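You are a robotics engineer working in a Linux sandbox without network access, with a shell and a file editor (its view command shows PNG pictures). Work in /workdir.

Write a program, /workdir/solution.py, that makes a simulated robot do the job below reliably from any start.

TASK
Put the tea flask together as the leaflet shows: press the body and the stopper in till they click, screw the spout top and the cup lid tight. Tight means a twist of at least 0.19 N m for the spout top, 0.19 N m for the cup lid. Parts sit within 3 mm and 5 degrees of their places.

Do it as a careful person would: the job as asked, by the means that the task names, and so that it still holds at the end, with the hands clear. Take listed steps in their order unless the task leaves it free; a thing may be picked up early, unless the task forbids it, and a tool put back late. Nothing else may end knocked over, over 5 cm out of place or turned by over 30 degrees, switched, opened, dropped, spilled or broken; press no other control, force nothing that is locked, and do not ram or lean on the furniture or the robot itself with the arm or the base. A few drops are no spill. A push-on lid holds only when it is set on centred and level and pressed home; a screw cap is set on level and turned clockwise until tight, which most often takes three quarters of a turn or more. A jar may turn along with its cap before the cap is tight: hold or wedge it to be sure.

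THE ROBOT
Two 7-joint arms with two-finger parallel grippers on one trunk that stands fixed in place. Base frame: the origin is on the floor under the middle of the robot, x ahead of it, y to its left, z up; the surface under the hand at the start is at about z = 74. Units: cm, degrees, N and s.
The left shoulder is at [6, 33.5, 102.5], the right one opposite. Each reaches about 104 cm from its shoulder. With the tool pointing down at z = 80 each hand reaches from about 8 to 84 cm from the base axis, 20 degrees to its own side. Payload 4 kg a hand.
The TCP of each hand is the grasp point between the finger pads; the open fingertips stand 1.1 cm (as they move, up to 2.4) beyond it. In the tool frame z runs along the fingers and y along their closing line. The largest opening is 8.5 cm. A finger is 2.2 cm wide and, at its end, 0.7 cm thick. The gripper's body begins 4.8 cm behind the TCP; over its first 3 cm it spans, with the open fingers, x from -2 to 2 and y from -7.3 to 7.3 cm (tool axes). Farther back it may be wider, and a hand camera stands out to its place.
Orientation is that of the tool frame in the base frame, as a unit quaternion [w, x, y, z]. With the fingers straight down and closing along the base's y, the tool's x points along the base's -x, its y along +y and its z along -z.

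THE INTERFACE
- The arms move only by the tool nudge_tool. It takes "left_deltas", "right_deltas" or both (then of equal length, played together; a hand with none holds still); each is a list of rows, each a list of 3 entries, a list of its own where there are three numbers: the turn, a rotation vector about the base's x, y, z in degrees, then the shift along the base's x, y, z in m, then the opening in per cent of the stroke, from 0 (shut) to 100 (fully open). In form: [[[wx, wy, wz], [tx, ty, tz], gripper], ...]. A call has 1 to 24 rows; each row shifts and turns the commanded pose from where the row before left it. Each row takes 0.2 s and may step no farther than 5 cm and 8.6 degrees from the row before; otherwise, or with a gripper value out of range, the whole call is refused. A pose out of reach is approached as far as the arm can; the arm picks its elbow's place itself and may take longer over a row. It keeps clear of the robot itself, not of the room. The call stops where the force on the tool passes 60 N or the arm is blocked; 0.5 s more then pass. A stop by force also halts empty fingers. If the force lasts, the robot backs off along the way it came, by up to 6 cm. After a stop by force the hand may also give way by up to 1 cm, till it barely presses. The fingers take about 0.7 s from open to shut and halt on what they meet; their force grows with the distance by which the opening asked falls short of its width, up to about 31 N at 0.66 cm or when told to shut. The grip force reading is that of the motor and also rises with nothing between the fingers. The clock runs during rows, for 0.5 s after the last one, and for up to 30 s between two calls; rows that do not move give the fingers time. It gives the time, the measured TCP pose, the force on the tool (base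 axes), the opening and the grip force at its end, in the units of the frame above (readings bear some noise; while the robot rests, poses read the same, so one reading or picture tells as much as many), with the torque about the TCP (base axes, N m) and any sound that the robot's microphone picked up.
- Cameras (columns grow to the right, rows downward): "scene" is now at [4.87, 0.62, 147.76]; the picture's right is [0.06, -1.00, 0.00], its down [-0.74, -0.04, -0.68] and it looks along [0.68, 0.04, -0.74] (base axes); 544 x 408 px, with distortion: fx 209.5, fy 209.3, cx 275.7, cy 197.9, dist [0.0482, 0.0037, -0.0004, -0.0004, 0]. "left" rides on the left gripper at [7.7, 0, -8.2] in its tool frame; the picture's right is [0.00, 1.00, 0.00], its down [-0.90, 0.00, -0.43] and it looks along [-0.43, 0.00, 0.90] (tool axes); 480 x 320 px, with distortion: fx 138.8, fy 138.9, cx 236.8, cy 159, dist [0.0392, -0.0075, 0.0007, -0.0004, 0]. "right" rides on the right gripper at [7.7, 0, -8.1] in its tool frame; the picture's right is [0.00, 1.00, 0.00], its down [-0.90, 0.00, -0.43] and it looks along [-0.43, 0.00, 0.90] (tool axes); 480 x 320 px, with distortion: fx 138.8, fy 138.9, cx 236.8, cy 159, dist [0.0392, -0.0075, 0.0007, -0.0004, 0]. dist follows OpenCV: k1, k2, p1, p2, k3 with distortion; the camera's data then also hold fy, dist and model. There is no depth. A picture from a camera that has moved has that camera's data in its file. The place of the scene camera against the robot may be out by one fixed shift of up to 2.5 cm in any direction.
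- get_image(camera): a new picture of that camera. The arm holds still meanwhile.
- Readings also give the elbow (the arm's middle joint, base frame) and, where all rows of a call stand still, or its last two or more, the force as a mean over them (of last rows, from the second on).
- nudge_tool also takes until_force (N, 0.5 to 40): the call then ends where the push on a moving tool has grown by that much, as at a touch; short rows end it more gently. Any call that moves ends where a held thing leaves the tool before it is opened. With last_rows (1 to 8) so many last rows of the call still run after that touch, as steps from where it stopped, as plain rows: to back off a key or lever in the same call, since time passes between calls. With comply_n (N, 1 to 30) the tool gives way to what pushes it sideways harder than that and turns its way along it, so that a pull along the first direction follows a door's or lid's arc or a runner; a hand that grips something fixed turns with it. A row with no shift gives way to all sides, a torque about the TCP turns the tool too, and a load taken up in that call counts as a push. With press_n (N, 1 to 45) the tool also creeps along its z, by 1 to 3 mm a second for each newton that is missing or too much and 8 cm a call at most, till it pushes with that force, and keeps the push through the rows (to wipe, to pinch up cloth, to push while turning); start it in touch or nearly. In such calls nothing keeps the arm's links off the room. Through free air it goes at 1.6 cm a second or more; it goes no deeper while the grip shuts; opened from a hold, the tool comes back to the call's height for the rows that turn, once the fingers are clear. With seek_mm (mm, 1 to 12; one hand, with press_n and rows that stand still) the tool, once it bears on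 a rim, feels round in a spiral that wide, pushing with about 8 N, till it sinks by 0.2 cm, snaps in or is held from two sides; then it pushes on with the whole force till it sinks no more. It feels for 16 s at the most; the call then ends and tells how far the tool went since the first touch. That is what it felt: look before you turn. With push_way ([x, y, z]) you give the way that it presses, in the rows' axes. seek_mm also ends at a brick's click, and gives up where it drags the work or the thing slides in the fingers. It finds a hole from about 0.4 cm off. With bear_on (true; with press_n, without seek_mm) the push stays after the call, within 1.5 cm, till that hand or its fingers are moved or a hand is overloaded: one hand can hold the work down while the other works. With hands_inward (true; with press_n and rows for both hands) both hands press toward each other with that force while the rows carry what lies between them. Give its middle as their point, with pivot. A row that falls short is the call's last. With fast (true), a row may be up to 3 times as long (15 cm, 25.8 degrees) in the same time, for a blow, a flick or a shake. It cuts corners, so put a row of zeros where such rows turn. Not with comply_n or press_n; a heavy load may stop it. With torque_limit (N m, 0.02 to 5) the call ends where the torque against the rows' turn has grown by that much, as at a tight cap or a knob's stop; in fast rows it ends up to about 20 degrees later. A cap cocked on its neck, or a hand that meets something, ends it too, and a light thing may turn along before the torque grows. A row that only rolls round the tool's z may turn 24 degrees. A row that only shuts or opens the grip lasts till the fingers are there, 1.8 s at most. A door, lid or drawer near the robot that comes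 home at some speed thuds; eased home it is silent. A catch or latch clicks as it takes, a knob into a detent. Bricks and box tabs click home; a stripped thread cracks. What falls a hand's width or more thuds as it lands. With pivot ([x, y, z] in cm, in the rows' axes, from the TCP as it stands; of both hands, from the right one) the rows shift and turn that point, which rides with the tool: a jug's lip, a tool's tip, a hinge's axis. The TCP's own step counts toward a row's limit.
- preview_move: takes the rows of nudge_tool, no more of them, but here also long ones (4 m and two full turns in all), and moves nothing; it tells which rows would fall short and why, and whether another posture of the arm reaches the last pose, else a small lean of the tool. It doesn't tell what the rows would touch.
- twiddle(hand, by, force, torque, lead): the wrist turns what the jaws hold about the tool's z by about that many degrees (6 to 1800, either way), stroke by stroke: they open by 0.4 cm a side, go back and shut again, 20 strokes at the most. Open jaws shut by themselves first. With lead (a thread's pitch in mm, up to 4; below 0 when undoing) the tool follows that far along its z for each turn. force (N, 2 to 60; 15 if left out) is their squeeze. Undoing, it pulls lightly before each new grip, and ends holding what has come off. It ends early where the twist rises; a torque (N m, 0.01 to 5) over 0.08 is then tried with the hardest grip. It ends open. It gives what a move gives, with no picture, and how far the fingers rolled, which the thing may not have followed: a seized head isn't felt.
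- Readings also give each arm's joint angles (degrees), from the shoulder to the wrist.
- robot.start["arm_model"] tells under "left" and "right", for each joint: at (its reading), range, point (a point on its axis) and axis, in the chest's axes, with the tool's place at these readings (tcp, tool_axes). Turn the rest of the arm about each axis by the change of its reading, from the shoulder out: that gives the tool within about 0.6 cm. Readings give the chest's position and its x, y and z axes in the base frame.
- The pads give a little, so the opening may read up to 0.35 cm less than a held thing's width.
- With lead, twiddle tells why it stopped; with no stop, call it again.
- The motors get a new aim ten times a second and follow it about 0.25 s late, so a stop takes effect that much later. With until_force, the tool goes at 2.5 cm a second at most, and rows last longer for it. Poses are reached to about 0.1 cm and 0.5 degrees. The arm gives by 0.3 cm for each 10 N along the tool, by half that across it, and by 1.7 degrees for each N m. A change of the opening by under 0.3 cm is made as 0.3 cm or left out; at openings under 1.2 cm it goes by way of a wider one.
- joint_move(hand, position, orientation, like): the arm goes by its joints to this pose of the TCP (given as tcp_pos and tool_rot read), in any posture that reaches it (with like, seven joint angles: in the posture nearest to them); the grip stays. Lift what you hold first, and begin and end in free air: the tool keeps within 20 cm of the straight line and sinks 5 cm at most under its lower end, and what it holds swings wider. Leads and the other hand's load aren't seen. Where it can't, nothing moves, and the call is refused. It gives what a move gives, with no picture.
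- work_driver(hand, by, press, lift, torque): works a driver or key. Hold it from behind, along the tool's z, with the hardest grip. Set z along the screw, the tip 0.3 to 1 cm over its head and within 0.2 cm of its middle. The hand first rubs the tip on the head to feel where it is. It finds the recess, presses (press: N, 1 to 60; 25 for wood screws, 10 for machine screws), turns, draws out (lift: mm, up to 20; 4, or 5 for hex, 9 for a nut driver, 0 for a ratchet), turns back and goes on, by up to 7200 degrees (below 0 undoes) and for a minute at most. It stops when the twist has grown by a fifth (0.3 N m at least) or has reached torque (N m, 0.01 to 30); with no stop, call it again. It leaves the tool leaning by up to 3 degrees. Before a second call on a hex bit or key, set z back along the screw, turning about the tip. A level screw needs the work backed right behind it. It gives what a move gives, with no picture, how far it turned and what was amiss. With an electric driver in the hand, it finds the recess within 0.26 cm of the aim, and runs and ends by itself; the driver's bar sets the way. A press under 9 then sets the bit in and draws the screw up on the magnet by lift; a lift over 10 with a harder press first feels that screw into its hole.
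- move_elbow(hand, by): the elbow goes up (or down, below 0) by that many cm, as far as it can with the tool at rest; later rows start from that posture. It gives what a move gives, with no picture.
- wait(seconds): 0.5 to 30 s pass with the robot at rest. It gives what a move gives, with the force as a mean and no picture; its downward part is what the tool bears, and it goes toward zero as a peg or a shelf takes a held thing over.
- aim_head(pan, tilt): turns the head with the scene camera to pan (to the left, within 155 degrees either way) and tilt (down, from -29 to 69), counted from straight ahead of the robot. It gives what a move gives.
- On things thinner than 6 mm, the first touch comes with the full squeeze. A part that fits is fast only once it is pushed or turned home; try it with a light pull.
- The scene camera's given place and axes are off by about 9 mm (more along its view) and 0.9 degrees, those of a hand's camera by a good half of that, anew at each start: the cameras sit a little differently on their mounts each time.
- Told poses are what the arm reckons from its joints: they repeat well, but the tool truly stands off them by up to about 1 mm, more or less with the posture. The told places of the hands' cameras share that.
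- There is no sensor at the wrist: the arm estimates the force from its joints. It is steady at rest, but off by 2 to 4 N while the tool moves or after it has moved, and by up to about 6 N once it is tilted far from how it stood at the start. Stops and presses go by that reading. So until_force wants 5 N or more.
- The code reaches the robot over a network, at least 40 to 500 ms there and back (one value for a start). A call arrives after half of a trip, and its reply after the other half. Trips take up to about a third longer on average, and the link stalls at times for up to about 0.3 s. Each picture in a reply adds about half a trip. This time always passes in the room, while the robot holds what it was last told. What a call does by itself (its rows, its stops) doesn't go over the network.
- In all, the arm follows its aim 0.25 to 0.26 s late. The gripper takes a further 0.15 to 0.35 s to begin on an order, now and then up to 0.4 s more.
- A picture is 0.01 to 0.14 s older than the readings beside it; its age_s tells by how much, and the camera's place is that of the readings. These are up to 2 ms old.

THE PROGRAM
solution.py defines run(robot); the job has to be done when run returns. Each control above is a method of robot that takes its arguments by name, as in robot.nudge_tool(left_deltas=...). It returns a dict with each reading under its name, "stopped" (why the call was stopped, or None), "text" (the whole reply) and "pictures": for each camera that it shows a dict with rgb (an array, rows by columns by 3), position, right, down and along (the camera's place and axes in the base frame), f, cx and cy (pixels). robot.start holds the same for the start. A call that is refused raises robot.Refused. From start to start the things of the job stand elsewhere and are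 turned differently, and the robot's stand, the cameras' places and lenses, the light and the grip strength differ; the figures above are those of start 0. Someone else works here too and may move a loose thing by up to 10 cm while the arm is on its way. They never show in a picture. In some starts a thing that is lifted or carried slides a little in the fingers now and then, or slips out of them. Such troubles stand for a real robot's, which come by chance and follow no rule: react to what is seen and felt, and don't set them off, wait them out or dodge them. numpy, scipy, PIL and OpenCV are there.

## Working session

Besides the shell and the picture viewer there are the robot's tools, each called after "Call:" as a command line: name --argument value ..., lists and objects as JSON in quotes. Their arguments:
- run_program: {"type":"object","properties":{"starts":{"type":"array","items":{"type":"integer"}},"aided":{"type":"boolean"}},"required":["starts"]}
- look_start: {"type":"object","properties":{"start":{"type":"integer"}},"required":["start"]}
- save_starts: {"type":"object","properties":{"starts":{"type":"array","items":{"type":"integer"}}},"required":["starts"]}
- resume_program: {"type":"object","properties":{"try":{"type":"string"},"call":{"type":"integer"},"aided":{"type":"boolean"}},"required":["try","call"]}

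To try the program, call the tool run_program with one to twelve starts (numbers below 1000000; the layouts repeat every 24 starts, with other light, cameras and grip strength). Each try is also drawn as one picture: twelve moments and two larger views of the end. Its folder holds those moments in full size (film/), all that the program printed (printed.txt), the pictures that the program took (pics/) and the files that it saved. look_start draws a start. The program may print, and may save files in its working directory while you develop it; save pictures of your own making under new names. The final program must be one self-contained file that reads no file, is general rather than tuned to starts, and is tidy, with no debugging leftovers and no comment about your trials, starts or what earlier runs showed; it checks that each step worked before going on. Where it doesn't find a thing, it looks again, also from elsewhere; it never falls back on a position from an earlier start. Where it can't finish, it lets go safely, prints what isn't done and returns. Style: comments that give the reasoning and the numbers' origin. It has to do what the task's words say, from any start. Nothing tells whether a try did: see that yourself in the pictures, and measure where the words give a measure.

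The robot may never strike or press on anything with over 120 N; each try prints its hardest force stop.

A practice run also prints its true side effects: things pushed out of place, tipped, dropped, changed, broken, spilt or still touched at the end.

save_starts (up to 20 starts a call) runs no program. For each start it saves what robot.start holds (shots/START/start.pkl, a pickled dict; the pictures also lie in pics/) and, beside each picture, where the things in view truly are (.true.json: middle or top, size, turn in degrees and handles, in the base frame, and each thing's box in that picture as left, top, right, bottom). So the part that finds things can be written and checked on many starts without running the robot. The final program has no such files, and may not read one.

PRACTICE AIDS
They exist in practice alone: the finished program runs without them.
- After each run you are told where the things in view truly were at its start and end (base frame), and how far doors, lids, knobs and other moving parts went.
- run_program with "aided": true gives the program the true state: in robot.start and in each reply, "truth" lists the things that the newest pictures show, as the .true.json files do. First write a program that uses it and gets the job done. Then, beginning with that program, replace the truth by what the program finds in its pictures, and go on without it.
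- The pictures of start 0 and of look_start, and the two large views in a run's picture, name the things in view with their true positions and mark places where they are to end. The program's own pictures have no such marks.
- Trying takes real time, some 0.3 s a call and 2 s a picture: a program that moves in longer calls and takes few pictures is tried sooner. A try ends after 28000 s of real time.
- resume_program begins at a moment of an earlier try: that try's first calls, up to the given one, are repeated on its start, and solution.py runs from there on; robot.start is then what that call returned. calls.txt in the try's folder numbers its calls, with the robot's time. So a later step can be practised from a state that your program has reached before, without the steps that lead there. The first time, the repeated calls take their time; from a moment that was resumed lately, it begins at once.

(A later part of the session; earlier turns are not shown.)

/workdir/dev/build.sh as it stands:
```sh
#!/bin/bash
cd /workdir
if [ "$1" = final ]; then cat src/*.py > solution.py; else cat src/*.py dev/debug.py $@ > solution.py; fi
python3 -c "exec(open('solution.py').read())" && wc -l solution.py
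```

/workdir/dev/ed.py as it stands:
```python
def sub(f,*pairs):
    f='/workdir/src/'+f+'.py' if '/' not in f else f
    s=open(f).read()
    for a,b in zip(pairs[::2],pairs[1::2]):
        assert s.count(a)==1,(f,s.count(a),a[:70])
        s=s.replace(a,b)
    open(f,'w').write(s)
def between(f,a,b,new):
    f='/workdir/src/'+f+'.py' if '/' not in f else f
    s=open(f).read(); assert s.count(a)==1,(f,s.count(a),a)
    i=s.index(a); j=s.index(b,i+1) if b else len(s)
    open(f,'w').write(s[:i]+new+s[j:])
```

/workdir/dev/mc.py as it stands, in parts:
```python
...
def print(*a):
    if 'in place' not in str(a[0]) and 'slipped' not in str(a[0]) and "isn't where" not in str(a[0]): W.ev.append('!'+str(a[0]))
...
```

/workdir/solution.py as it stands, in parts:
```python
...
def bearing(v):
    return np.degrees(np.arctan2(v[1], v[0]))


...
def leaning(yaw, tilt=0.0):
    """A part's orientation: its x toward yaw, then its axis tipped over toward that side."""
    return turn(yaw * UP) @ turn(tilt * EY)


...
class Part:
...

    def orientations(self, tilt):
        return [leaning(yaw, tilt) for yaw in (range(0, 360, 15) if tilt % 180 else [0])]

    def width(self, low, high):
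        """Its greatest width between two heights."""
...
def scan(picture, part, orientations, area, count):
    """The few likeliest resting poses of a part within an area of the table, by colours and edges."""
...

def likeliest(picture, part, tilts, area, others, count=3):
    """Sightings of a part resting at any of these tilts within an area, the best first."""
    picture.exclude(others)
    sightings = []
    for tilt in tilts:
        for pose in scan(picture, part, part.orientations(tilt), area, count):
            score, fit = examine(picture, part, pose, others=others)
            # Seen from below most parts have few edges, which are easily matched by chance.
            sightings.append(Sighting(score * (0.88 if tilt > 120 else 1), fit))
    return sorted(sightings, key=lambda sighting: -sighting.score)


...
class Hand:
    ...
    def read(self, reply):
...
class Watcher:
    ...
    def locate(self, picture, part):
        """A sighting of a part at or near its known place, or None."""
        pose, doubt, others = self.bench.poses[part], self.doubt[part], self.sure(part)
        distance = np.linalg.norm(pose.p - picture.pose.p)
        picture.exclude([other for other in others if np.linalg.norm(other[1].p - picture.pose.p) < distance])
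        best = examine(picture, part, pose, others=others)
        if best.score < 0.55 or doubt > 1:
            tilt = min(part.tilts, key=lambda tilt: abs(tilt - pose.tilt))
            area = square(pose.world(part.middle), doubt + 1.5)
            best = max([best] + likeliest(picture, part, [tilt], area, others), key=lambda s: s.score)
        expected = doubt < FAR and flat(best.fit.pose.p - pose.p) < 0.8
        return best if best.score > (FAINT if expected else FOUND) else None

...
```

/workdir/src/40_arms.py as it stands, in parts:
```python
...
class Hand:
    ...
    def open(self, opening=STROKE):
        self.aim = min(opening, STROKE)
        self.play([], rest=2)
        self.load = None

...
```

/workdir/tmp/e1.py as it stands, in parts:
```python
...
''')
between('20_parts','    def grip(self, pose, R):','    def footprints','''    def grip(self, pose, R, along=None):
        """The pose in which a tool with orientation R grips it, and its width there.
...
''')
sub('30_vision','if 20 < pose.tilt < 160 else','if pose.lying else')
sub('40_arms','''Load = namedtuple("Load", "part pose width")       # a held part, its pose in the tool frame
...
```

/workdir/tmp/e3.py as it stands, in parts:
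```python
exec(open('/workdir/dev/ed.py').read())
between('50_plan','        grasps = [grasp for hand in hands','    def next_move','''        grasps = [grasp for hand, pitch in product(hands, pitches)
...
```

Call:
run_program --starts '[36,32,27,24,30,40,47,35,45,44,25,33]' --aided true

```text
start 36: the program ran to its end; ended at 855 s after 328 calls; force stops 0; side effects: none; picture: runs/024_start36/film.png
truly, at the start (base frame, cm): flask boot middle [69.7, 7.5, 74.8], turned 98.0 degrees; cork sleeve middle [79.8, 15.9, 76.4], turned -137.0 degrees; carry ring middle [61.1, -2.0, 74.4], turned -6.0 degrees; tea basket middle [47.9, -16.2, 77.0], turned -132.0 degrees; strainer lid middle [69.4, 17.2, 75.0], turned 134.0 degrees; flask body middle [92.1, 36.7, 76.6], turned 12.0 degrees; spout top middle [76.2, -14.0, 76.8], turned 92.0 degrees; stopper middle [57.1, 11.1, 75.0], turned -21.0 degrees; cup lid middle [65.6, -10.5, 76.4], turned 108.0 degrees
truly, at the end (base frame, cm): flask boot middle [43.1, -5.4, 74.8], turned 74.0 degrees; cork sleeve middle [43.1, -5.4, 78.0], turned -142.0 degrees; carry ring middle [44.6, -5.3, 84.6], turned 7.0 degrees; flask body middle [43.1, -5.4, 80.6], turned -17.0 degrees; spout top middle [43.1, -5.4, 87.9], turned 129.0 degrees; stopper middle [43.1, -5.4, 90.9], turned 0.0 degrees; cup lid middle [43.1, -5.4, 90.3], turned 145.0 degrees
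422 the cork sleeve isn't where it was
854 the flask is together
cpu 47 pics 75 calls 328

start 32: the program ran to its end; ended at 779 s after 318 calls; force stops 0; side effects: none; picture: runs/024_start32/film.png
truly, at the start (base frame, cm): flask boot middle [51.3, 13.0, 74.8], turned -123.0 degrees; cork sleeve middle [73.1, 17.8, 76.4], turned 139.0 degrees; carry ring middle [48.8, -0.8, 74.4], turned 32.0 degrees; tea basket middle [72.2, 7.0, 77.0], turned 94.0 degrees; strainer lid middle [80.7, 5.7, 75.0], turned -93.0 degrees; flask body middle [71.3, 30.0, 76.6], turned -139.0 degrees; spout top middle [79.1, -29.5, 76.8], turned 19.0 degrees; stopper middle [66.8, -17.7, 75.0], turned -154.0 degrees; cup lid middle [61.1, 1.3, 76.4], turned 23.0 degrees
truly, at the end (base frame, cm): flask boot middle [42.8, -4.8, 74.8], turned -144.0 degrees; cork sleeve middle [42.8, -4.8, 78.0], turned 150.0 degrees; carry ring middle [44.3, -4.5, 84.6], turned 10.0 degrees; flask body middle [42.8, -4.8, 80.6], turned 10.0 degrees; spout top middle [42.8, -4.8, 87.9], turned 74.0 degrees; stopper middle [42.8, -4.8, 90.9], turned -79.0 degrees; cup lid middle [42.8, -4.8, 90.3], turned 54.0 degrees
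779 the flask is together
cpu 42 pics 72 calls 318

start 27: the program ran to its end; ended at 762 s after 319 calls; force stops 0; side effects: none; picture: runs/024_start27/film.png
truly, at the start (base frame, cm): flask boot middle [69.3, -2.4, 74.8], turned -147.0 degrees; cork sleeve middle [61.6, 18.2, 76.4], turned 144.0 degrees; carry ring middle [74.1, 10.3, 74.4], turned 78.0 degrees; tea basket middle [78.0, -3.2, 77.0], turned 101.0 degrees; strainer lid middle [53.4, 9.2, 75.0], turned 35.0 degrees; flask body middle [87.0, 29.6, 76.6], turned 28.0 degrees; spout top middle [71.6, -13.1, 76.8], turned 112.0 degrees; stopper middle [76.0, -26.1, 75.0], turned 98.0 degrees; cup lid middle [53.4, -5.3, 76.4], turned 27.0 degrees
truly, at the end (base frame, cm): flask boot middle [43.0, -4.9, 74.8], turned 146.0 degrees; cork sleeve middle [42.9, -4.9, 78.0], turned 151.0 degrees; carry ring middle [44.5, -4.8, 84.6], turned 1.0 degrees; flask body middle [43.0, -4.9, 80.6], turned -35.0 degrees; spout top middle [43.0, -4.9, 87.9], turned 167.0 degrees; stopper middle [43.0, -4.9, 90.9], turned 157.0 degrees; cup lid middle [43.0, -4.9, 90.3], turned 64.0 degrees
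762 the flask is together
cpu 45 pics 73 calls 319

start 24: the program ran to its end; ended at 876 s after 334 calls; force stops 0; side effects: none; picture: runs/024_start24/film.png
truly, at the start (base frame, cm): flask boot middle [60.9, 18.6, 74.8], turned 133.0 degrees; cork sleeve middle [70.4, 35.5, 76.4], turned -98.0 degrees; carry ring middle [57.8, -7.0, 74.4], turned 99.0 degrees; tea basket middle [74.3, 4.9, 77.0], turned 33.0 degrees; strainer lid middle [77.6, -30.8, 75.0], turned -120.0 degrees; flask body middle [85.2, 19.8, 76.6], turned -137.0 degrees; spout top middle [71.1, 14.8, 76.8], turned -123.0 degrees; stopper middle [79.1, -14.0, 75.0], turned 16.0 degrees; cup lid middle [70.0, -12.5, 76.4], turned 89.0 degrees
truly, at the end (base frame, cm): flask boot middle [42.8, -5.1, 74.8], turned 112.0 degrees; cork sleeve middle [42.8, -5.1, 78.0], turned -113.0 degrees; carry ring middle [41.4, -4.5, 84.6], turned 156.0 degrees; flask body middle [42.8, -5.1, 80.6], turned -101.0 degrees; spout top middle [42.8, -5.1, 87.9], turned -118.0 degrees; stopper middle [42.8, -5.1, 90.9], turned 70.0 degrees; cup lid middle [42.8, -5.1, 90.3], turned 137.0 degrees
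875 the flask is together
cpu 52 pics 76 calls 334

start 30: the program ran to its end; ended at 863 s after 339 calls; force stops 0; side effects: none; picture: runs/024_start30/film.png
truly, at the start (base frame, cm): flask boot middle [68.4, -10.6, 74.8], turned -109.0 degrees; cork sleeve middle [60.0, 8.3, 76.4], turned 55.0 degrees; carry ring middle [70.4, 2.2, 74.4], turned -106.0 degrees; tea basket middle [56.7, -5.8, 77.0], turned 165.0 degrees; strainer lid middle [56.4, -23.4, 75.0], turned 127.0 degrees; flask body middle [81.9, -2.4, 76.6], turned 121.0 degrees; spout top middle [69.7, -28.2, 76.8], turned 130.0 degrees; stopper middle [59.5, -46.5, 75.0], turned -44.0 degrees; cup lid middle [80.2, -34.3, 76.4], turned -35.0 degrees
truly, at the end (base frame, cm): flask boot middle [43.1, -5.5, 74.8], turned -105.0 degrees; cork sleeve middle [43.2, -5.5, 78.0], turned 66.0 degrees; carry ring middle [44.5, -6.3, 84.6], turned -28.0 degrees; flask body middle [43.1, -5.5, 80.6], turned -103.0 degrees; spout top middle [43.1, -5.5, 87.9], turned 155.0 degrees; stopper middle [43.1, -5.5, 90.9], turned 20.0 degrees; cup lid middle [43.1, -5.5, 90.3], turned 33.0 degrees
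159 the carry ring lies otherwise than planned
484 the carry ring lies otherwise than planned
862 the flask is together
cpu 44 pics 75 calls 339

start 40: the program ran to its end; ended at 817 s after 337 calls; force stops 0; side effects: none; picture: runs/024_start40/film.png
truly, at the start (base frame, cm): flask boot middle [65.1, -6.4, 74.8], turned 60.0 degrees; cork sleeve middle [71.4, 3.7, 76.4], turned -10.0 degrees; carry ring middle [47.4, -2.8, 74.4], turned -150.0 degrees; tea basket middle [63.6, 11.2, 77.0], turned 29.0 degrees; strainer lid middle [58.8, -21.4, 75.0], turned -92.0 degrees; flask body middle [82.1, 5.3, 76.6], turned 60.0 degrees; spout top middle [70.3, -27.8, 76.8], turned -86.0 degrees; stopper middle [83.2, -33.9, 75.0], turned 118.0 degrees; cup lid middle [77.5, -17.4, 76.4], turned -147.0 degrees
truly, at the end (base frame, cm): flask boot middle [42.8, -5.1, 74.8], turned 70.0 degrees; cork sleeve middle [42.8, -5.1, 78.0], turned 9.0 degrees; carry ring middle [41.3, -5.3, 84.6], turned -170.0 degrees; flask body middle [42.8, -5.1, 80.6], turned -80.0 degrees; spout top middle [42.8, -5.1, 87.9], turned -21.0 degrees; stopper middle [42.8, -5.1, 90.9], turned 141.0 degrees; cup lid middle [42.8, -5.1, 90.3], turned -99.0 degrees
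817 the flask is together
cpu 55 pics 77 calls 337

start 47: the program ran to its end; ended at 786 s after 320 calls; force stops 0; side effects: none; picture: runs/024_start47/film.png
truly, at the start (base frame, cm): flask boot middle [51.8, 3.1, 74.8], turned -88.0 degrees; cork sleeve middle [70.8, -2.7, 76.4], turned -85.0 degrees; carry ring middle [62.9, 9.9, 74.4], turned -177.0 degrees; tea basket middle [58.9, -6.4, 77.0], turned -126.0 degrees; strainer lid middle [77.5, -14.6, 75.0], turned -11.0 degrees; flask body middle [78.1, 15.6, 76.6], turned 180.0 degrees; spout top middle [67.6, -22.8, 76.8], turned -52.0 degrees; stopper middle [52.5, -9.8, 75.0], turned -8.0 degrees; cup lid middle [53.6, -22.7, 76.4], turned 11.0 degrees
truly, at the end (base frame, cm): flask boot middle [43.0, -5.0, 74.8], turned -112.0 degrees; cork sleeve middle [43.0, -5.0, 78.0], turned -111.0 degrees; carry ring middle [41.4, -4.9, 84.6], turned -180.0 degrees; flask body middle [43.0, -5.0, 80.6], turned -101.0 degrees; spout top middle [43.0, -5.0, 87.9], turned -2.0 degrees; stopper middle [43.0, -5.0, 90.9], turned -33.0 degrees; cup lid middle [43.0, -5.0, 90.3], turned 68.0 degrees
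786 the flask is together
cpu 46 pics 72 calls 320

start 35: the program ran to its end; ended at 835 s after 312 calls; force stops 0; side effects: none; picture: runs/024_start35/film.png
truly, at the start (base frame, cm): flask boot middle [51.5, -3.0, 74.8], turned 42.0 degrees; cork sleeve middle [50.8, 19.9, 76.4], turned -174.0 degrees; carry ring middle [74.1, 6.3, 74.4], turned 67.0 degrees; tea basket middle [61.4, 6.1, 77.0], turned 153.0 degrees; strainer lid middle [66.8, -32.8, 75.0], turned -161.0 degrees; flask body middle [72.5, 26.1, 76.6], turned -165.0 degrees; spout top middle [64.0, -4.3, 76.8], turned 135.0 degrees; stopper middle [64.0, -15.9, 75.0], turned -9.0 degrees; cup lid middle [72.2, -9.5, 76.4], turned 177.0 degrees; leaflet middle [92.4, -1.3, 87.3], turned -90.0 degrees
truly, at the end (base frame, cm): flask boot middle [43.1, -5.3, 74.8], turned 24.0 degrees; cork sleeve middle [43.1, -5.3, 78.0], turned -166.0 degrees; carry ring middle [44.6, -5.6, 84.6], turned -6.0 degrees; flask body middle [43.0, -5.3, 80.6], turned -96.0 degrees; spout top middle [43.0, -5.3, 87.9], turned 151.0 degrees; stopper middle [43.0, -5.3, 90.9], turned 34.0 degrees; cup lid middle [43.0, -5.3, 90.3], turned -132.0 degrees
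705 the cup lid isn't where it was
835 the flask is together
cpu 51 pics 74 calls 312

start 45: the program ran to its end; ended at 803 s after 313 calls; force stops 0; side effects: none; picture: runs/024_start45/film.png
truly, at the start (base frame, cm): flask boot middle [61.7, -16.6, 74.8], turned 167.0 degrees; cork sleeve middle [49.6, -2.4, 76.4], turned -106.0 degrees; carry ring middle [57.3, 26.3, 74.4], turned 104.0 degrees; tea basket middle [70.0, -18.3, 77.0], turned -68.0 degrees; strainer lid middle [62.1, -29.3, 75.0], turned 99.0 degrees; flask body middle [63.8, 4.6, 76.6], turned 156.0 degrees; spout top middle [34.3, -19.5, 76.8], turned -177.0 degrees; stopper middle [49.7, -20.5, 75.0], turned 82.0 degrees; cup lid middle [61.7, -6.9, 76.4], turned 114.0 degrees
truly, at the end (base frame, cm): flask boot middle [42.9, -5.0, 74.8], turned 143.0 degrees; cork sleeve middle [42.9, -5.0, 78.0], turned -73.0 degrees; carry ring middle [41.5, -4.2, 84.6], turned 151.0 degrees; flask body middle [42.9, -5.0, 80.6], turned -52.0 degrees; spout top middle [42.9, -5.0, 87.9], turned -92.0 degrees; stopper middle [42.9, -5.0, 90.9], turned 61.0 degrees; cup lid middle [42.9, -5.0, 90.3], turned 138.0 degrees
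803 the flask is together
cpu 51 pics 73 calls 313

start 44: the program ran to its end; ended at 723 s after 303 calls; force stops 0; side effects: none; picture: runs/024_start44/film.png
truly, at the start (base frame, cm): flask boot middle [60.3, -8.7, 74.8], turned 91.0 degrees; cork sleeve middle [68.8, 14.3, 76.4], turned 28.0 degrees; carry ring middle [56.3, 24.5, 74.4], turned -5.0 degrees; tea basket middle [52.4, -22.0, 77.0], turned 159.0 degrees; strainer lid middle [40.9, 2.8, 75.0], turned 129.0 degrees; flask body middle [70.3, 31.4, 76.6], turned -85.0 degrees; spout top middle [56.4, -0.3, 76.8], turned -77.0 degrees; stopper middle [59.8, -27.8, 75.0], turned -63.0 degrees; cup lid middle [73.9, -8.6, 76.4], turned -48.0 degrees
truly, at the end (base frame, cm): flask boot middle [43.0, -5.0, 74.8], turned 163.0 degrees; cork sleeve middle [43.0, -5.0, 78.0], turned 46.0 degrees; carry ring middle [44.5, -4.6, 84.6], turned 13.0 degrees; flask body middle [43.0, -5.0, 80.6], turned -102.0 degrees; spout top middle [43.0, -5.0, 87.9], turned -63.0 degrees; stopper middle [43.0, -5.0, 90.9], turned -57.0 degrees; cup lid middle [43.0, -5.0, 90.3], turned -5.0 degrees
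722 the flask is together
cpu 42 pics 70 calls 303

start 25: the program ran to its end; ended at 938 s after 336 calls; force stops 0; side effects: none; picture: runs/024_start25/film.png
truly, at the start (base frame, cm): flask boot middle [65.0, -23.2, 74.8], turned -161.0 degrees; cork sleeve middle [70.7, -10.2, 76.4], turned 114.0 degrees; carry ring middle [43.3, -5.7, 74.4], turned 65.0 degrees; tea basket middle [48.5, -31.5, 77.0], turned -174.0 degrees; strainer lid middle [62.1, -5.0, 75.0], turned -141.0 degrees; flask body middle [63.6, 13.8, 76.6], turned -61.0 degrees; spout top middle [69.2, -34.3, 76.8], turned 71.0 degrees; stopper middle [61.6, -12.8, 75.0], turned -107.0 degrees; cup lid middle [57.4, -32.3, 76.4], turned 107.0 degrees
truly, at the end (base frame, cm): flask boot middle [42.9, -5.3, 74.8], turned -146.0 degrees; cork sleeve middle [42.9, -5.2, 78.0], turned 158.0 degrees; carry ring middle [44.4, -5.2, 84.6], turned 0.0 degrees; flask body middle [42.9, -5.3, 80.6], turned -83.0 degrees; spout top middle [42.9, -5.3, 87.9], turned 130.0 degrees; stopper middle [42.9, -5.3, 90.9], turned -83.0 degrees; cup lid middle [42.9, -5.3, 90.3], turned 165.0 degrees
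937 the flask is together
cpu 48 pics 75 calls 336

start 33: the program ran to its end; ended at 804 s after 319 calls; force stops 0; side effects: none; picture: runs/024_start33/film.png
truly, at the start (base frame, cm): flask boot middle [72.6, 10.6, 74.8], turned 111.0 degrees; cork sleeve middle [48.8, 4.4, 76.4], turned 136.0 degrees; carry ring middle [75.9, 33.1, 74.4], turned -14.0 degrees; tea basket middle [72.4, -12.0, 77.0], turned 47.0 degrees; strainer lid middle [65.4, -35.1, 75.0], turned -66.0 degrees; flask body middle [60.4, 15.9, 76.6], turned -2.0 degrees; spout top middle [58.9, -3.2, 76.8], turned 135.0 degrees; stopper middle [49.3, -11.7, 75.0], turned -98.0 degrees; cup lid middle [71.0, -1.1, 76.4], turned -45.0 degrees
truly, at the end (base frame, cm): flask boot middle [42.8, -5.1, 74.8], turned 121.0 degrees; cork sleeve middle [42.9, -5.2, 78.0], turned 160.0 degrees; carry ring middle [44.3, -5.7, 84.6], turned -17.0 degrees; flask body middle [42.8, -5.2, 80.6], turned -83.0 degrees; spout top middle [42.8, -5.2, 87.9], turned 165.0 degrees; stopper middle [42.8, -5.2, 90.9], turned -166.0 degrees; cup lid middle [42.8, -5.2, 90.3], turned -36.0 degrees
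257 the cork sleeve slipped out of the fingers
804 the flask is together
cpu 48 pics 74 calls 319
```

```bash
cd /workdir; grep -v '   \. \|  pic\|      fit\|like ' runs/024_start30/log.txt | grep -B6 -A5 "otherwise" | cut -c1-150; grep -h 'PICK body' runs/024_*/log.txt | grep -v ' 0\. *-\?0\.\] 0' | cut -c1-100; python3 - <<'E'
import pickle,numpy as np
D=pickle.load(open('/workdir/runs/024_start30/pics.pkl','rb'))
for d in D:
    if 'carry ring' in d['poses'] and 'carry ring' in d['truth']:
        R=d['poses']['carry ring'][1]; print(d['n'],d['call'],round(np.degrees(np.arctan2(R[1,0],R[0,0]))),d['truth']['carry ring']['yaw'],end=' | ')
E
```

```text
 151.0 c55   record spout top [42.  7. 74.] 0 2.0 err[-0.1  0.1  0. ] tilt0
 154.7 c58     locate spout top 0.75 D19 err[-0.08  0.08 -0.  ] tilt0
 154.7 c58     locate stopper 0.74 D20 err[-0.02 -0.06 -0.  ] tilt0
 154.7 c58     locate tea basket 0.74 D28 err[ 0.1  -0.19  0.05] tilt0
 154.7 c58 PICK carry ring right [70.59  3.07 76.45] [60. 35. -0.] 3.2
 159.4 c60     locate carry ring 0.72 D18 err[-0.05 -0.01  0.  ] tilt0
 159.4 c60 PRINT the carry ring lies otherwise than planned
 164.2 c61 PICK carry ring right [70.45  3.03 76.37] [63. 45. -0.] 4.1
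 167.0 c63     locate carry ring 0.73 D18 err[-0.05 -0.02  0.  ] tilt0
 176.7 c67 SET [64.5 20.5 74. ] 0 [103.  45.  -0.]
 184.4 c70   record carry ring [64.5 20.5 74. ] 0 2.0 err[ 0.01 -0.03  0.  ] tilt0
 187.9 c73     locate carry ring 0.73 D18 err[ 0.03 -0.09  0.  ] tilt0
--
 472.0 c195   onflask [ 0.02 -0.02  0.02] 0.21 [75.6, 80.4] 0
 472.0 c195   record flask [43.11 -5.23 74.  ] 0 0.2 err[ 0.01 -0.03  0.  ] tilt0
 472.0 c195 PRINT the cork sleeve is in place
 472.0 c195 MOUNT carry ring None
 479.7 c199 PICK carry ring left [64.52 20.44 76.18] [-12.  -0.  -0.] 0.0
 484.3 c201     locate carry ring 0.73 D16 err[ 0.08 -0.21  0.  ] tilt0
 484.3 c201 PRINT the carry ring lies otherwise than planned
 489.1 c202 MOUNT carry ring None
 489.1 c202 PICK carry ring left [64.58 20.31 76.18] [-54.   0.  -0.] 0.1
 492.2 c204     locate carry ring 0.74 D17 err[ 0.06 -0.17  0.  ] tilt0
 506.3 c210   flask [43.04 -5.3  74.  ] err[-0.06 -0.1   0.  ] tilt0
 508.5 c212   load True [-0.14  0.    2.15] pitch 0.23 at [42.95 -5.23 88.13] err[-0.04  0.02  0.03] tilt0
 312.6 c121 PICK body left [82.7  18.6  77.57] [25. 25. -0.] 0.8
 343.9 c135 PICK body left [45.94 31.43 77.53] [-120.  -30.   -0.] 1.3
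 367.2 c139 PICK body left [62.83 35.48 77.53] [-39. -30.  -0.] 1.8
 434.5 c159 PICK body left [64.42 34.17 83.07] [ 1. -0. -0.] 0.0
 248.8 c112 PICK body left [85.74 28.78 77.48] [40. 35. -0.] 1.3
 276.8 c124 PICK body right [ 56.67 -16.67  77.53] [-83. -30.  -0.] 1.2
 272.0 c111 PICK body left [ 8.028e+01 -3.000e-02  7.748e+01] [-55.  35.  -0.] 1.0
 310.7 c126 PICK body left [55.71 29.5  77.53] [-61. -30.  -0.] 1.0
 279.3 c121 PICK body right [ 55.27 -10.88  77.53] [137. -30.  -0.] 1.3
 295.3 c119 PICK body left [57.8  15.96 77.53] [ -3. -30.  -0.] 2.0
 275.7 c109 PICK body right [ 42.85 -19.14  77.53] [126. -30.  -0.] 1.1
 269.1 c106 PICK body left [88.33 35.84 77.48] [12. 35. -0.] 1.9
 303.9 c120 PICK body right [ 47.08 -20.83  77.53] [-14. -30.  -0.] 0.9
 286.4 c117 PICK body right [81.16  4.06 77.46] [ 64.  35. -12.] 1.7
 313.0 c129 PICK body right [45.94 -5.35 77.53] [112. -30.  -0.] 1.0
 227.1 c100 PICK body left [70.08 34.04 77.53] [-83. -30.  -0.] 1.7
 289.9 c121 PICK body left [66.23 32.31 83.07] [-1. -0. -0.] 0.0
 272.5 c111 PICK body right [61.25  5.69 77.53] [158. -30.  -0.] 2.5
 267.1 c113 PICK body left [75.8  16.24 77.64] [-18.  15.  -0.] 0.4
 292.1 c125 PICK body left [70.37 32.45 77.53] [141. -30.  -0.] 2.6
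2 8 -105 -106.0 | 3 10 -105 -106.0 | 4 12 -105 -106.0 | 5 14 -105 -106.0 | 6 16 -105 -106.0 | 7 19 -105 -106.0 | 8 21 -108 -106.0 | 9 23 -108 -106.0 | 10 25 -108 -106.0 | 11 27 -108 -106.0 | 12 30 -108 -106.0 | 13 32 -108 -106.0 | 14 34 -108 -106.0 | 15 36 -108 -106.0 | 16 46 -108 -106.0 | 17 48 -108 -106.0 | 18 58 -108 -106.0 | 19 60 -108 -106.0 | 20 63 -105 -106.0 | 21 73 -65 -67.0 | 22 75 0 -67.0 | 23 86 0 -67.0 | 24 88 0 -67.0 | 25 98 0 -67.0 | 26 100 0 -67.0 | 27 111 0 -67.0 | 28 115 0 -67.0 | 29 126 0 -67.0 | 30 129 0 -67.0 | 31 140 0 -67.0 | 32 151 0 -67.0 | 33 157 0 -67.0 | 34 159 0 -67.0 | 35 164 0 -67.0 | 36 173 0 -67.0 | 37 175 0 -67.0 | 38 182 0 -67.0 | 39 184 0 -67.0 | 40 187 0 -67.0 | 41 195 0 -67.0 | 42 196 0 -67.0 | 43 201 0 -67.0 | 44 204 -66 -67.0 | 
```

View /workdir/runs/024_start36/film.png

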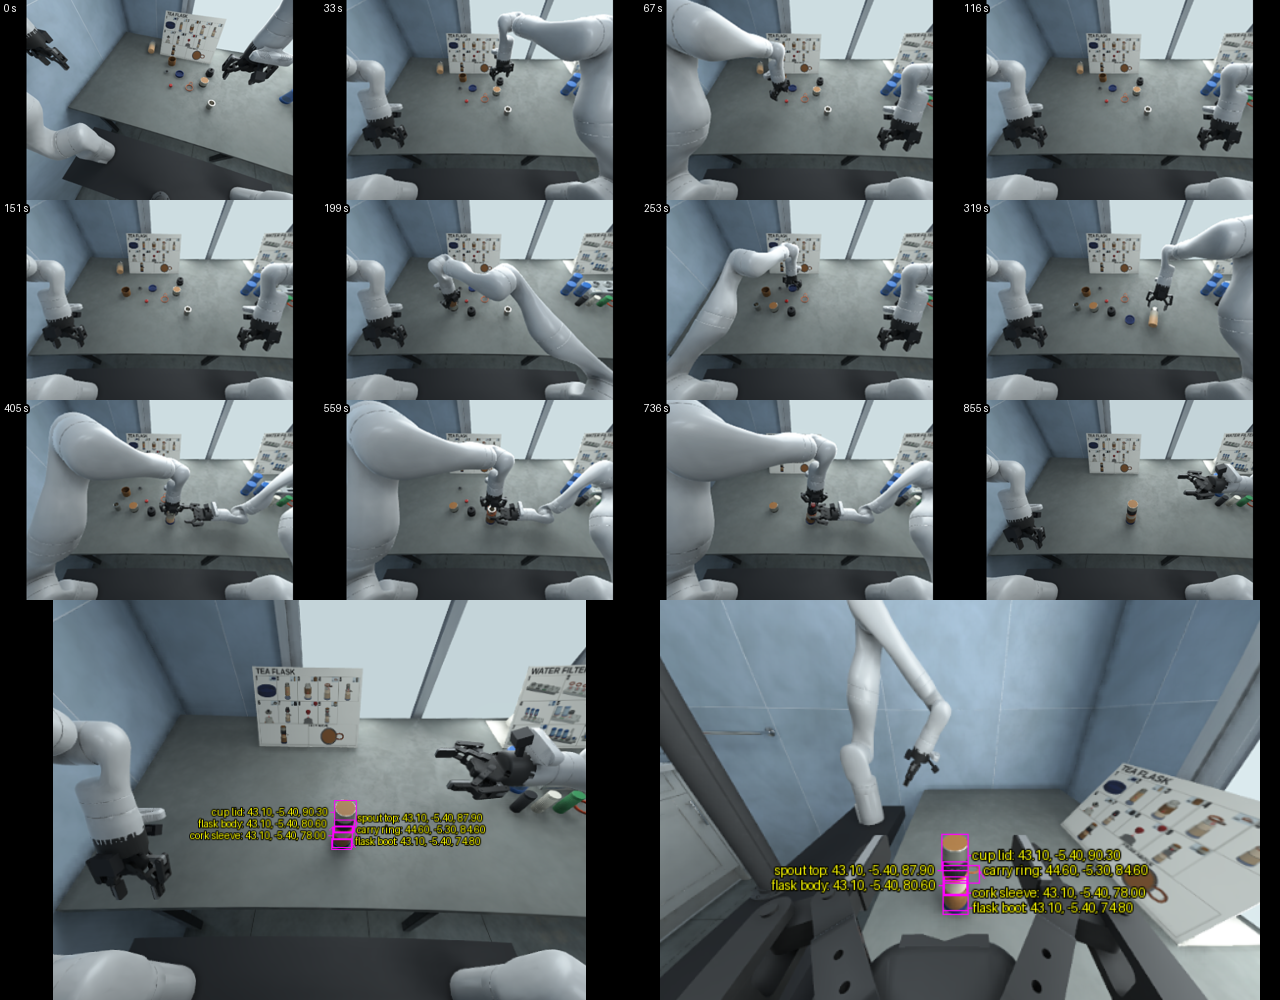

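```bash
cd /workdir; cat > tmp/e4.py <<'E'
exec(open('/workdir/dev/ed.py').read())
sub('20_parts','''    def orientations(self, tilt):
        return [leaning(yaw, tilt) for yaw in (range(0, 360, 15) if tilt % 180 else [0])]

''','')
sub('30_vision','''def likeliest(picture, part, tilts, area, others, count=3):
    """Sightings of a part resting at any of these tilts within an area, the best first."""
''','''def likeliest(picture, part, tilts, area, others, count=3, yaw=0):
    """Sightings of a part resting at any of these tilts within an area, the best first. Where the
    picture doesn't tell which way it is turned, it is given the yaw."""
''','''        for pose in scan(picture, part, part.orientations(tilt), area, count):
''','''        orientations = [leaning(yaw + angle, tilt) for angle in (range(0, 360, 15) if tilt % 180 else [0])]
        for pose in scan(picture, part, orientations, area, count):
''')
sub('60_job','''            best = max([best] + likeliest(picture, part, [tilt], area, others), key=lambda s: s.score)
''','''            rivals = likeliest(picture, part, [tilt], area, others, yaw=bearing(pose.R[:, 0]))
            best = max([best] + rivals, key=lambda sighting: sighting.score)
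''')
E
python3 tmp/e4.py; grep -n 'orientations' src/*.py | cut -c1-120; dev/build.sh; python3 -m pyflakes solution.py 2>&1 | head -5
```

```text
src/30_vision.py:187:def scan(picture, part, orientations, area, count):
src/30_vision.py:201:    scores = np.zeros((len(spots), len(orientations)))
src/30_vision.py:204:        for k, R in enumerate(orientations):
src/30_vision.py:211:        poses.append(part.resting(spots[i], orientations[scores[i].argmax()]))
src/30_vision.py:353:        orientations = [leaning(yaw + angle, tilt) for angle in (range(0, 360, 15) if tilt % 180 el
src/30_vision.py:354:        for pose in scan(picture, part, orientations, area, count):
1926 solution.py
python3.13: No module named pyflakes
```

Call:
run_program --starts '[26,28,29,55,34,37,38,39,41,42,43,46]' --aided true

```text
start 26: the program ran to its end; ended at 776 s after 308 calls; force stops 0; side effects: none; picture: runs/025_start26/film.png
truly, at the start (base frame, cm): flask boot middle [72.9, 2.5, 74.8], turned 90.0 degrees; cork sleeve middle [47.1, 15.0, 76.4], turned 176.0 degrees; carry ring middle [51.0, 33.6, 74.4], turned 109.0 degrees; tea basket middle [77.0, -19.9, 77.0], turned -64.0 degrees; strainer lid middle [64.6, -8.3, 75.0], turned 34.0 degrees; flask body middle [72.4, 17.5, 76.6], turned 110.0 degrees; spout top middle [57.0, 4.0, 76.8], turned -41.0 degrees; stopper middle [60.0, -33.6, 75.0], turned 36.0 degrees; cup lid middle [64.3, -19.7, 76.4], turned 88.0 degrees
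truly, at the end (base frame, cm): flask boot middle [43.3, -5.0, 74.8], turned 133.0 degrees; cork sleeve middle [43.3, -5.0, 78.0], turned -174.0 degrees; carry ring middle [41.9, -4.4, 84.6], turned 160.0 degrees; flask body middle [43.3, -5.0, 80.6], turned -107.0 degrees; spout top middle [43.3, -5.0, 87.9], turned -17.0 degrees; stopper middle [43.3, -5.0, 90.9], turned 40.0 degrees; cup lid middle [43.3, -5.0, 90.3], turned 123.0 degrees
189 the strainer lid isn't where it was
776 the flask is together
cpu 48 pics 74 calls 308

start 28: the program ran to its end; ended at 746 s after 322 calls; force stops 0; side effects: none; picture: runs/025_start28/film.png
truly, at the start (base frame, cm): flask boot middle [60.5, 5.6, 74.8], turned 75.0 degrees; cork sleeve middle [59.3, 40.5, 76.4], turned -79.0 degrees; carry ring middle [72.1, 7.4, 74.4], turned -123.0 degrees; tea basket middle [71.3, -5.2, 77.0], turned -70.0 degrees; strainer lid middle [56.2, -24.1, 75.0], turned -63.0 degrees; flask body middle [56.2, 19.0, 76.6], turned 14.0 degrees; spout top middle [66.8, 28.4, 76.8], turned 82.0 degrees; stopper middle [38.6, 4.7, 75.0], turned -123.0 degrees; cup lid middle [61.5, -12.0, 76.4], turned 24.0 degrees
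truly, at the end (base frame, cm): flask boot middle [42.4, -4.1, 74.8], turned 76.0 degrees; cork sleeve middle [42.4, -4.2, 78.0], turned -85.0 degrees; carry ring middle [41.0, -3.8, 84.6], turned 168.0 degrees; flask body middle [42.4, -4.1, 80.6], turned -79.0 degrees; spout top middle [42.4, -4.1, 87.9], turned 87.0 degrees; stopper middle [42.4, -4.1, 90.9], turned 177.0 degrees; cup lid middle [42.4, -4.1, 90.3], turned 99.0 degrees
372 the carry ring lies otherwise than planned
746 the flask is together
cpu 46 pics 74 calls 322

start 29: the program ran to its end; ended at 815 s after 307 calls; force stops 0; side effects: none; picture: runs/025_start29/film.png
truly, at the start (base frame, cm): flask boot middle [60.6, -4.9, 74.8], turned 123.0 degrees; cork sleeve middle [50.7, -3.2, 76.4], turned -74.0 degrees; carry ring middle [74.5, 18.8, 74.4], turned 55.0 degrees; tea basket middle [70.0, -11.2, 77.0], turned 148.0 degrees; strainer lid middle [54.6, -14.9, 75.0], turned -1.0 degrees; flask body middle [59.6, 14.6, 76.6], turned 14.0 degrees; spout top middle [52.0, -23.3, 76.8], turned -71.0 degrees; stopper middle [65.9, 3.0, 75.0], turned 23.0 degrees; cup lid middle [64.8, -24.7, 76.4], turned 107.0 degrees
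truly, at the end (base frame, cm): flask boot middle [43.1, -5.1, 74.8], turned 101.0 degrees; cork sleeve middle [43.1, -5.1, 78.0], turned -44.0 degrees; carry ring middle [44.6, -5.0, 84.6], turned 1.0 degrees; flask body middle [43.1, -5.1, 80.6], turned -90.0 degrees; spout top middle [43.1, -5.1, 87.9], turned -23.0 degrees; stopper middle [43.1, -5.1, 90.9], turned 42.0 degrees; cup lid middle [43.1, -5.1, 90.3], turned 125.0 degrees
814 the flask is together
cpu 42 pics 70 calls 307

start 55: the program ran to its end; ended at 694 s after 288 calls; force stops 0; side effects: none; picture: runs/025_start55/film.png
truly, at the start (base frame, cm): flask boot middle [72.6, -19.4, 74.8], turned 106.0 degrees; cork sleeve middle [75.3, 31.8, 76.4], turned 22.0 degrees; carry ring middle [67.3, 19.3, 74.4], turned 112.0 degrees; tea basket middle [66.5, 9.1, 77.0], turned -74.0 degrees; strainer lid middle [55.8, 18.4, 75.0], turned 69.0 degrees; flask body middle [59.4, 33.7, 76.6], turned -83.0 degrees; spout top middle [55.9, 1.6, 76.8], turned -166.0 degrees; stopper middle [69.6, -11.9, 75.0], turned 131.0 degrees; cup lid middle [66.1, -4.5, 76.4], turned 133.0 degrees; leaflet middle [91.6, 11.3, 87.3], turned -89.0 degrees
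truly, at the end (base frame, cm): flask boot middle [42.8, -4.9, 74.8], turned 131.0 degrees; cork sleeve middle [42.9, -4.8, 78.0], turned 32.0 degrees; carry ring middle [44.4, -4.5, 84.6], turned 12.0 degrees; flask body middle [42.9, -4.9, 80.6], turned -79.0 degrees; spout top middle [42.9, -4.9, 87.9], turned -134.0 degrees; stopper middle [42.9, -4.9, 90.9], turned 88.0 degrees; cup lid middle [42.9, -4.9, 90.3], turned -176.0 degrees
274 the cork sleeve isn't where it was
694 the flask is together
cpu 44 pics 70 calls 288

start 34: the program ran to its end; ended at 849 s after 333 calls; force stops 0; side effects: none; picture: runs/025_start34/film.png
truly, at the start (base frame, cm): flask boot middle [74.9, -17.3, 74.8], turned 2.0 degrees; cork sleeve middle [47.9, -19.0, 76.4], turned -108.0 degrees; carry ring middle [75.5, 17.8, 74.4], turned -111.0 degrees; tea basket middle [62.4, 11.4, 77.0], turned -20.0 degrees; strainer lid middle [72.8, 2.5, 75.0], turned -86.0 degrees; flask body middle [55.3, -3.1, 76.6], turned -89.0 degrees; spout top middle [52.8, -31.0, 76.8], turned -31.0 degrees; stopper middle [63.7, -7.8, 75.0], turned -140.0 degrees; cup lid middle [69.9, -33.4, 76.4], turned -91.0 degrees
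truly, at the end (base frame, cm): flask boot middle [42.9, -5.2, 74.8], turned 57.0 degrees; cork sleeve middle [42.9, -5.2, 78.0], turned -65.0 degrees; carry ring middle [41.4, -5.2, 84.6], turned 178.0 degrees; flask body middle [42.9, -5.2, 80.6], turned -48.0 degrees; spout top middle [42.9, -5.2, 87.9], turned 20.0 degrees; stopper middle [42.9, -5.2, 90.9], turned -81.0 degrees; cup lid middle [42.9, -5.2, 90.3], turned -15.0 degrees
212 the fingers didn't get hold of the carry ring
231 the carry ring lies otherwise than planned
482 the carry ring lies otherwise than planned
848 the flask is together
cpu 44 pics 75 calls 333

start 37: the program ran to its end; ended at 792 s after 321 calls; force stops 0; side effects: none; picture: runs/025_start37/film.png
truly, at the start (base frame, cm): flask boot middle [59.6, -11.3, 74.8], turned 121.0 degrees; cork sleeve middle [56.5, 2.3, 76.4], turned -115.0 degrees; carry ring middle [46.8, 15.5, 74.4], turned -161.0 degrees; tea basket middle [42.5, 1.9, 77.0], turned -71.0 degrees; strainer lid middle [72.2, 7.7, 75.0], turned -78.0 degrees; flask body middle [71.3, 29.4, 76.6], turned -9.0 degrees; spout top middle [64.7, 19.4, 76.8], turned 160.0 degrees; stopper middle [62.2, -36.0, 75.0], turned -180.0 degrees; cup lid middle [71.1, -22.7, 76.4], turned -171.0 degrees
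truly, at the end (base frame, cm): flask boot middle [43.1, -5.6, 74.8], turned 125.0 degrees; cork sleeve middle [43.1, -5.7, 78.0], turned -93.0 degrees; carry ring middle [41.7, -5.1, 84.6], turned 157.0 degrees; flask body middle [43.1, -5.7, 80.6], turned -147.0 degrees; spout top middle [43.1, -5.7, 87.9], turned 162.0 degrees; stopper middle [43.1, -5.7, 90.9], turned -113.0 degrees; cup lid middle [43.1, -5.7, 90.3], turned -130.0 degrees
492 the fingers didn't get hold of the strainer lid
501 the strainer lid isn't where it was
792 the flask is together
cpu 51 pics 75 calls 321

start 38: the program ran to its end; ended at 831 s after 311 calls; force stops 0; side effects: none; picture: runs/025_start38/film.png
truly, at the start (base frame, cm): flask boot middle [70.1, -7.9, 74.8], turned -164.0 degrees; cork sleeve middle [58.3, 3.9, 76.4], turned 136.0 degrees; carry ring middle [60.8, 28.4, 74.4], turned -128.0 degrees; tea basket middle [43.2, -20.3, 77.0], turned -173.0 degrees; strainer lid middle [60.2, -17.8, 75.0], turned 42.0 degrees; flask body middle [44.7, -1.3, 76.6], turned -98.0 degrees; spout top middle [57.5, -6.2, 76.8], turned 172.0 degrees; stopper middle [53.1, -20.5, 75.0], turned -102.0 degrees; cup lid middle [61.5, -27.3, 76.4], turned -143.0 degrees
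truly, at the end (base frame, cm): flask boot middle [42.9, -4.9, 74.8], turned -149.0 degrees; cork sleeve middle [42.9, -4.9, 78.0], turned -175.0 degrees; carry ring middle [41.4, -5.1, 84.6], turned -169.0 degrees; flask body middle [42.9, -4.9, 80.6], turned -81.0 degrees; spout top middle [42.9, -4.9, 87.9], turned -171.0 degrees; stopper middle [42.9, -4.9, 90.9], turned -45.0 degrees; cup lid middle [42.9, -4.9, 90.3], turned -78.0 degrees
830 the flask is together
cpu 54 pics 72 calls 311

start 39: the program ran to its end; ended at 850 s after 309 calls; force stops 0; side effects: none; picture: runs/025_start39/film.png
truly, at the start (base frame, cm): flask boot middle [74.8, -24.8, 74.8], turned -86.0 degrees; cork sleeve middle [81.1, 12.6, 76.4], turned 170.0 degrees; carry ring middle [51.2, 27.8, 74.4], turned 169.0 degrees; tea basket middle [57.2, -2.3, 77.0], turned -10.0 degrees; strainer lid middle [66.1, -18.8, 75.0], turned -173.0 degrees; flask body middle [68.4, 16.4, 76.6], turned -154.0 degrees; spout top middle [76.6, -2.7, 76.8], turned -152.0 degrees; stopper middle [65.9, 2.7, 75.0], turned -91.0 degrees; cup lid middle [50.4, -24.5, 76.4], turned 71.0 degrees
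truly, at the end (base frame, cm): flask boot middle [43.2, -5.4, 74.8], turned -20.0 degrees; cork sleeve middle [43.1, -5.4, 78.0], turned -133.0 degrees; carry ring middle [41.7, -5.3, 84.6], turned 175.0 degrees; flask body middle [43.2, -5.4, 80.6], turned -103.0 degrees; spout top middle [43.2, -5.4, 87.9], turned -87.0 degrees; stopper middle [43.2, -5.4, 90.9], turned -67.0 degrees; cup lid middle [43.2, -5.4, 90.3], turned 101.0 degrees
849 the flask is together
cpu 42 pics 72 calls 309

start 41: the program ran to its end; ended at 765 s after 317 calls; force stops 0; side effects: none; picture: runs/025_start41/film.png
truly, at the start (base frame, cm): flask boot middle [66.4, -20.5, 74.8], turned 70.0 degrees; cork sleeve middle [71.5, 2.9, 76.4], turned 156.0 degrees; carry ring middle [54.4, 6.9, 74.4], turned -106.0 degrees; tea basket middle [58.7, -9.9, 77.0], turned -130.0 degrees; strainer lid middle [46.7, -22.9, 75.0], turned -53.0 degrees; flask body middle [54.1, 30.2, 76.6], turned 18.0 degrees; spout top middle [69.8, -10.8, 76.8], turned 66.0 degrees; stopper middle [75.4, -21.1, 75.0], turned 75.0 degrees; cup lid middle [74.3, -32.8, 76.4], turned -177.0 degrees; leaflet middle [91.7, -2.8, 87.3], turned -88.0 degrees
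truly, at the end (base frame, cm): flask boot middle [43.3, -5.0, 74.8], turned 89.0 degrees; cork sleeve middle [43.3, -5.0, 78.0], turned 142.0 degrees; carry ring middle [44.8, -5.4, 84.6], turned -16.0 degrees; flask body middle [43.3, -5.0, 80.6], turned -106.0 degrees; spout top middle [43.3, -5.0, 87.9], turned 103.0 degrees; stopper middle [43.3, -5.0, 90.9], turned 139.0 degrees; cup lid middle [43.3, -5.0, 90.3], turned -104.0 degrees
765 the flask is together
cpu 54 pics 74 calls 317

start 42: the program ran to its end; ended at 763 s after 294 calls; force stops 0; side effects: none; picture: runs/025_start42/film.png
truly, at the start (base frame, cm): flask boot middle [71.9, -1.0, 74.8], turned 33.0 degrees; cork sleeve middle [59.4, 17.2, 76.4], turned -167.0 degrees; carry ring middle [70.6, 16.4, 74.4], turned -91.0 degrees; tea basket middle [63.2, -2.3, 77.0], turned -116.0 degrees; strainer lid middle [46.0, 16.1, 75.0], turned 36.0 degrees; flask body middle [69.6, 29.2, 76.6], turned -75.0 degrees; spout top middle [52.1, -12.7, 76.8], turned -90.0 degrees; stopper middle [70.5, -32.4, 75.0], turned -179.0 degrees; cup lid middle [62.7, -17.1, 76.4], turned -69.0 degrees; leaflet middle [88.2, -3.2, 87.3], turned -90.0 degrees
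truly, at the end (base frame, cm): flask boot middle [43.1, -4.9, 74.8], turned 82.0 degrees; cork sleeve middle [43.0, -5.0, 78.0], turned -147.0 degrees; carry ring middle [44.5, -5.3, 84.6], turned -12.0 degrees; flask body middle [43.1, -4.9, 80.6], turned -102.0 degrees; spout top middle [43.1, -4.9, 87.9], turned -46.0 degrees; stopper middle [43.1, -4.9, 90.9], turned -151.0 degrees; cup lid middle [43.1, -4.9, 90.3], turned -2.0 degrees
763 the flask is together
cpu 43 pics 70 calls 294

start 43: the program ran to its end; ended at 822 s after 303 calls; force stops 0; side effects: none; picture: runs/025_start43/film.png
truly, at the start (base frame, cm): flask boot middle [52.7, 16.7, 74.8], turned 58.0 degrees; cork sleeve middle [66.2, 2.0, 76.4], turned 69.0 degrees; carry ring middle [54.2, 7.2, 74.4], turned 175.0 degrees; tea basket middle [55.9, -6.0, 77.0], turned 113.0 degrees; strainer lid middle [47.2, -12.8, 75.0], turned -28.0 degrees; flask body middle [70.4, 18.7, 76.6], turned 55.0 degrees; spout top middle [84.0, 21.8, 76.8], turned 63.0 degrees; stopper middle [62.6, -17.6, 75.0], turned -30.0 degrees; cup lid middle [65.3, -10.5, 76.4], turned 10.0 degrees
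truly, at the end (base frame, cm): flask boot middle [42.8, -4.9, 74.8], turned 35.0 degrees; cork sleeve middle [42.8, -4.9, 78.0], turned 100.0 degrees; carry ring middle [41.3, -5.2, 84.7], turned -167.0 degrees; flask body middle [42.8, -5.0, 80.7], turned -81.0 degrees; spout top middle [42.8, -5.0, 88.0], turned 116.0 degrees; stopper middle [42.8, -5.0, 91.0], turned -102.0 degrees; cup lid middle [42.8, -5.0, 90.4], turned 69.0 degrees
821 the flask is together
cpu 43 pics 70 calls 303

start 46: the program ran to its end; ended at 817 s after 336 calls; force stops 0; side effects: none; picture: runs/025_start46/film.png
truly, at the start (base frame, cm): flask boot middle [55.3, 1.2, 74.8], turned -14.0 degrees; cork sleeve middle [46.8, -15.0, 76.4], turned -112.0 degrees; carry ring middle [73.7, -15.1, 74.4], turned -10.0 degrees; tea basket middle [56.5, -24.9, 77.0], turned 31.0 degrees; strainer lid middle [55.9, -12.7, 75.0], turned 82.0 degrees; flask body middle [68.4, 14.4, 76.6], turned 106.0 degrees; spout top middle [64.6, -26.7, 76.8], turned -101.0 degrees; stopper middle [64.3, -42.1, 75.0], turned 13.0 degrees; cup lid middle [51.1, -49.1, 76.4], turned -95.0 degrees
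truly, at the end (base frame, cm): flask boot middle [42.7, -4.8, 74.8], turned -31.0 degrees; cork sleeve middle [42.7, -4.9, 78.0], turned -64.0 degrees; carry ring middle [44.2, -5.3, 84.6], turned -16.0 degrees; flask body middle [42.7, -4.9, 80.6], turned -104.0 degrees; spout top middle [42.7, -4.9, 87.9], turned 10.0 degrees; stopper middle [42.7, -4.9, 90.9], turned 40.0 degrees; cup lid middle [42.7, -4.9, 90.3], turned -166.0 degrees
466 the carry ring isn't where it was
817 the flask is together
cpu 62 pics 79 calls 336
```

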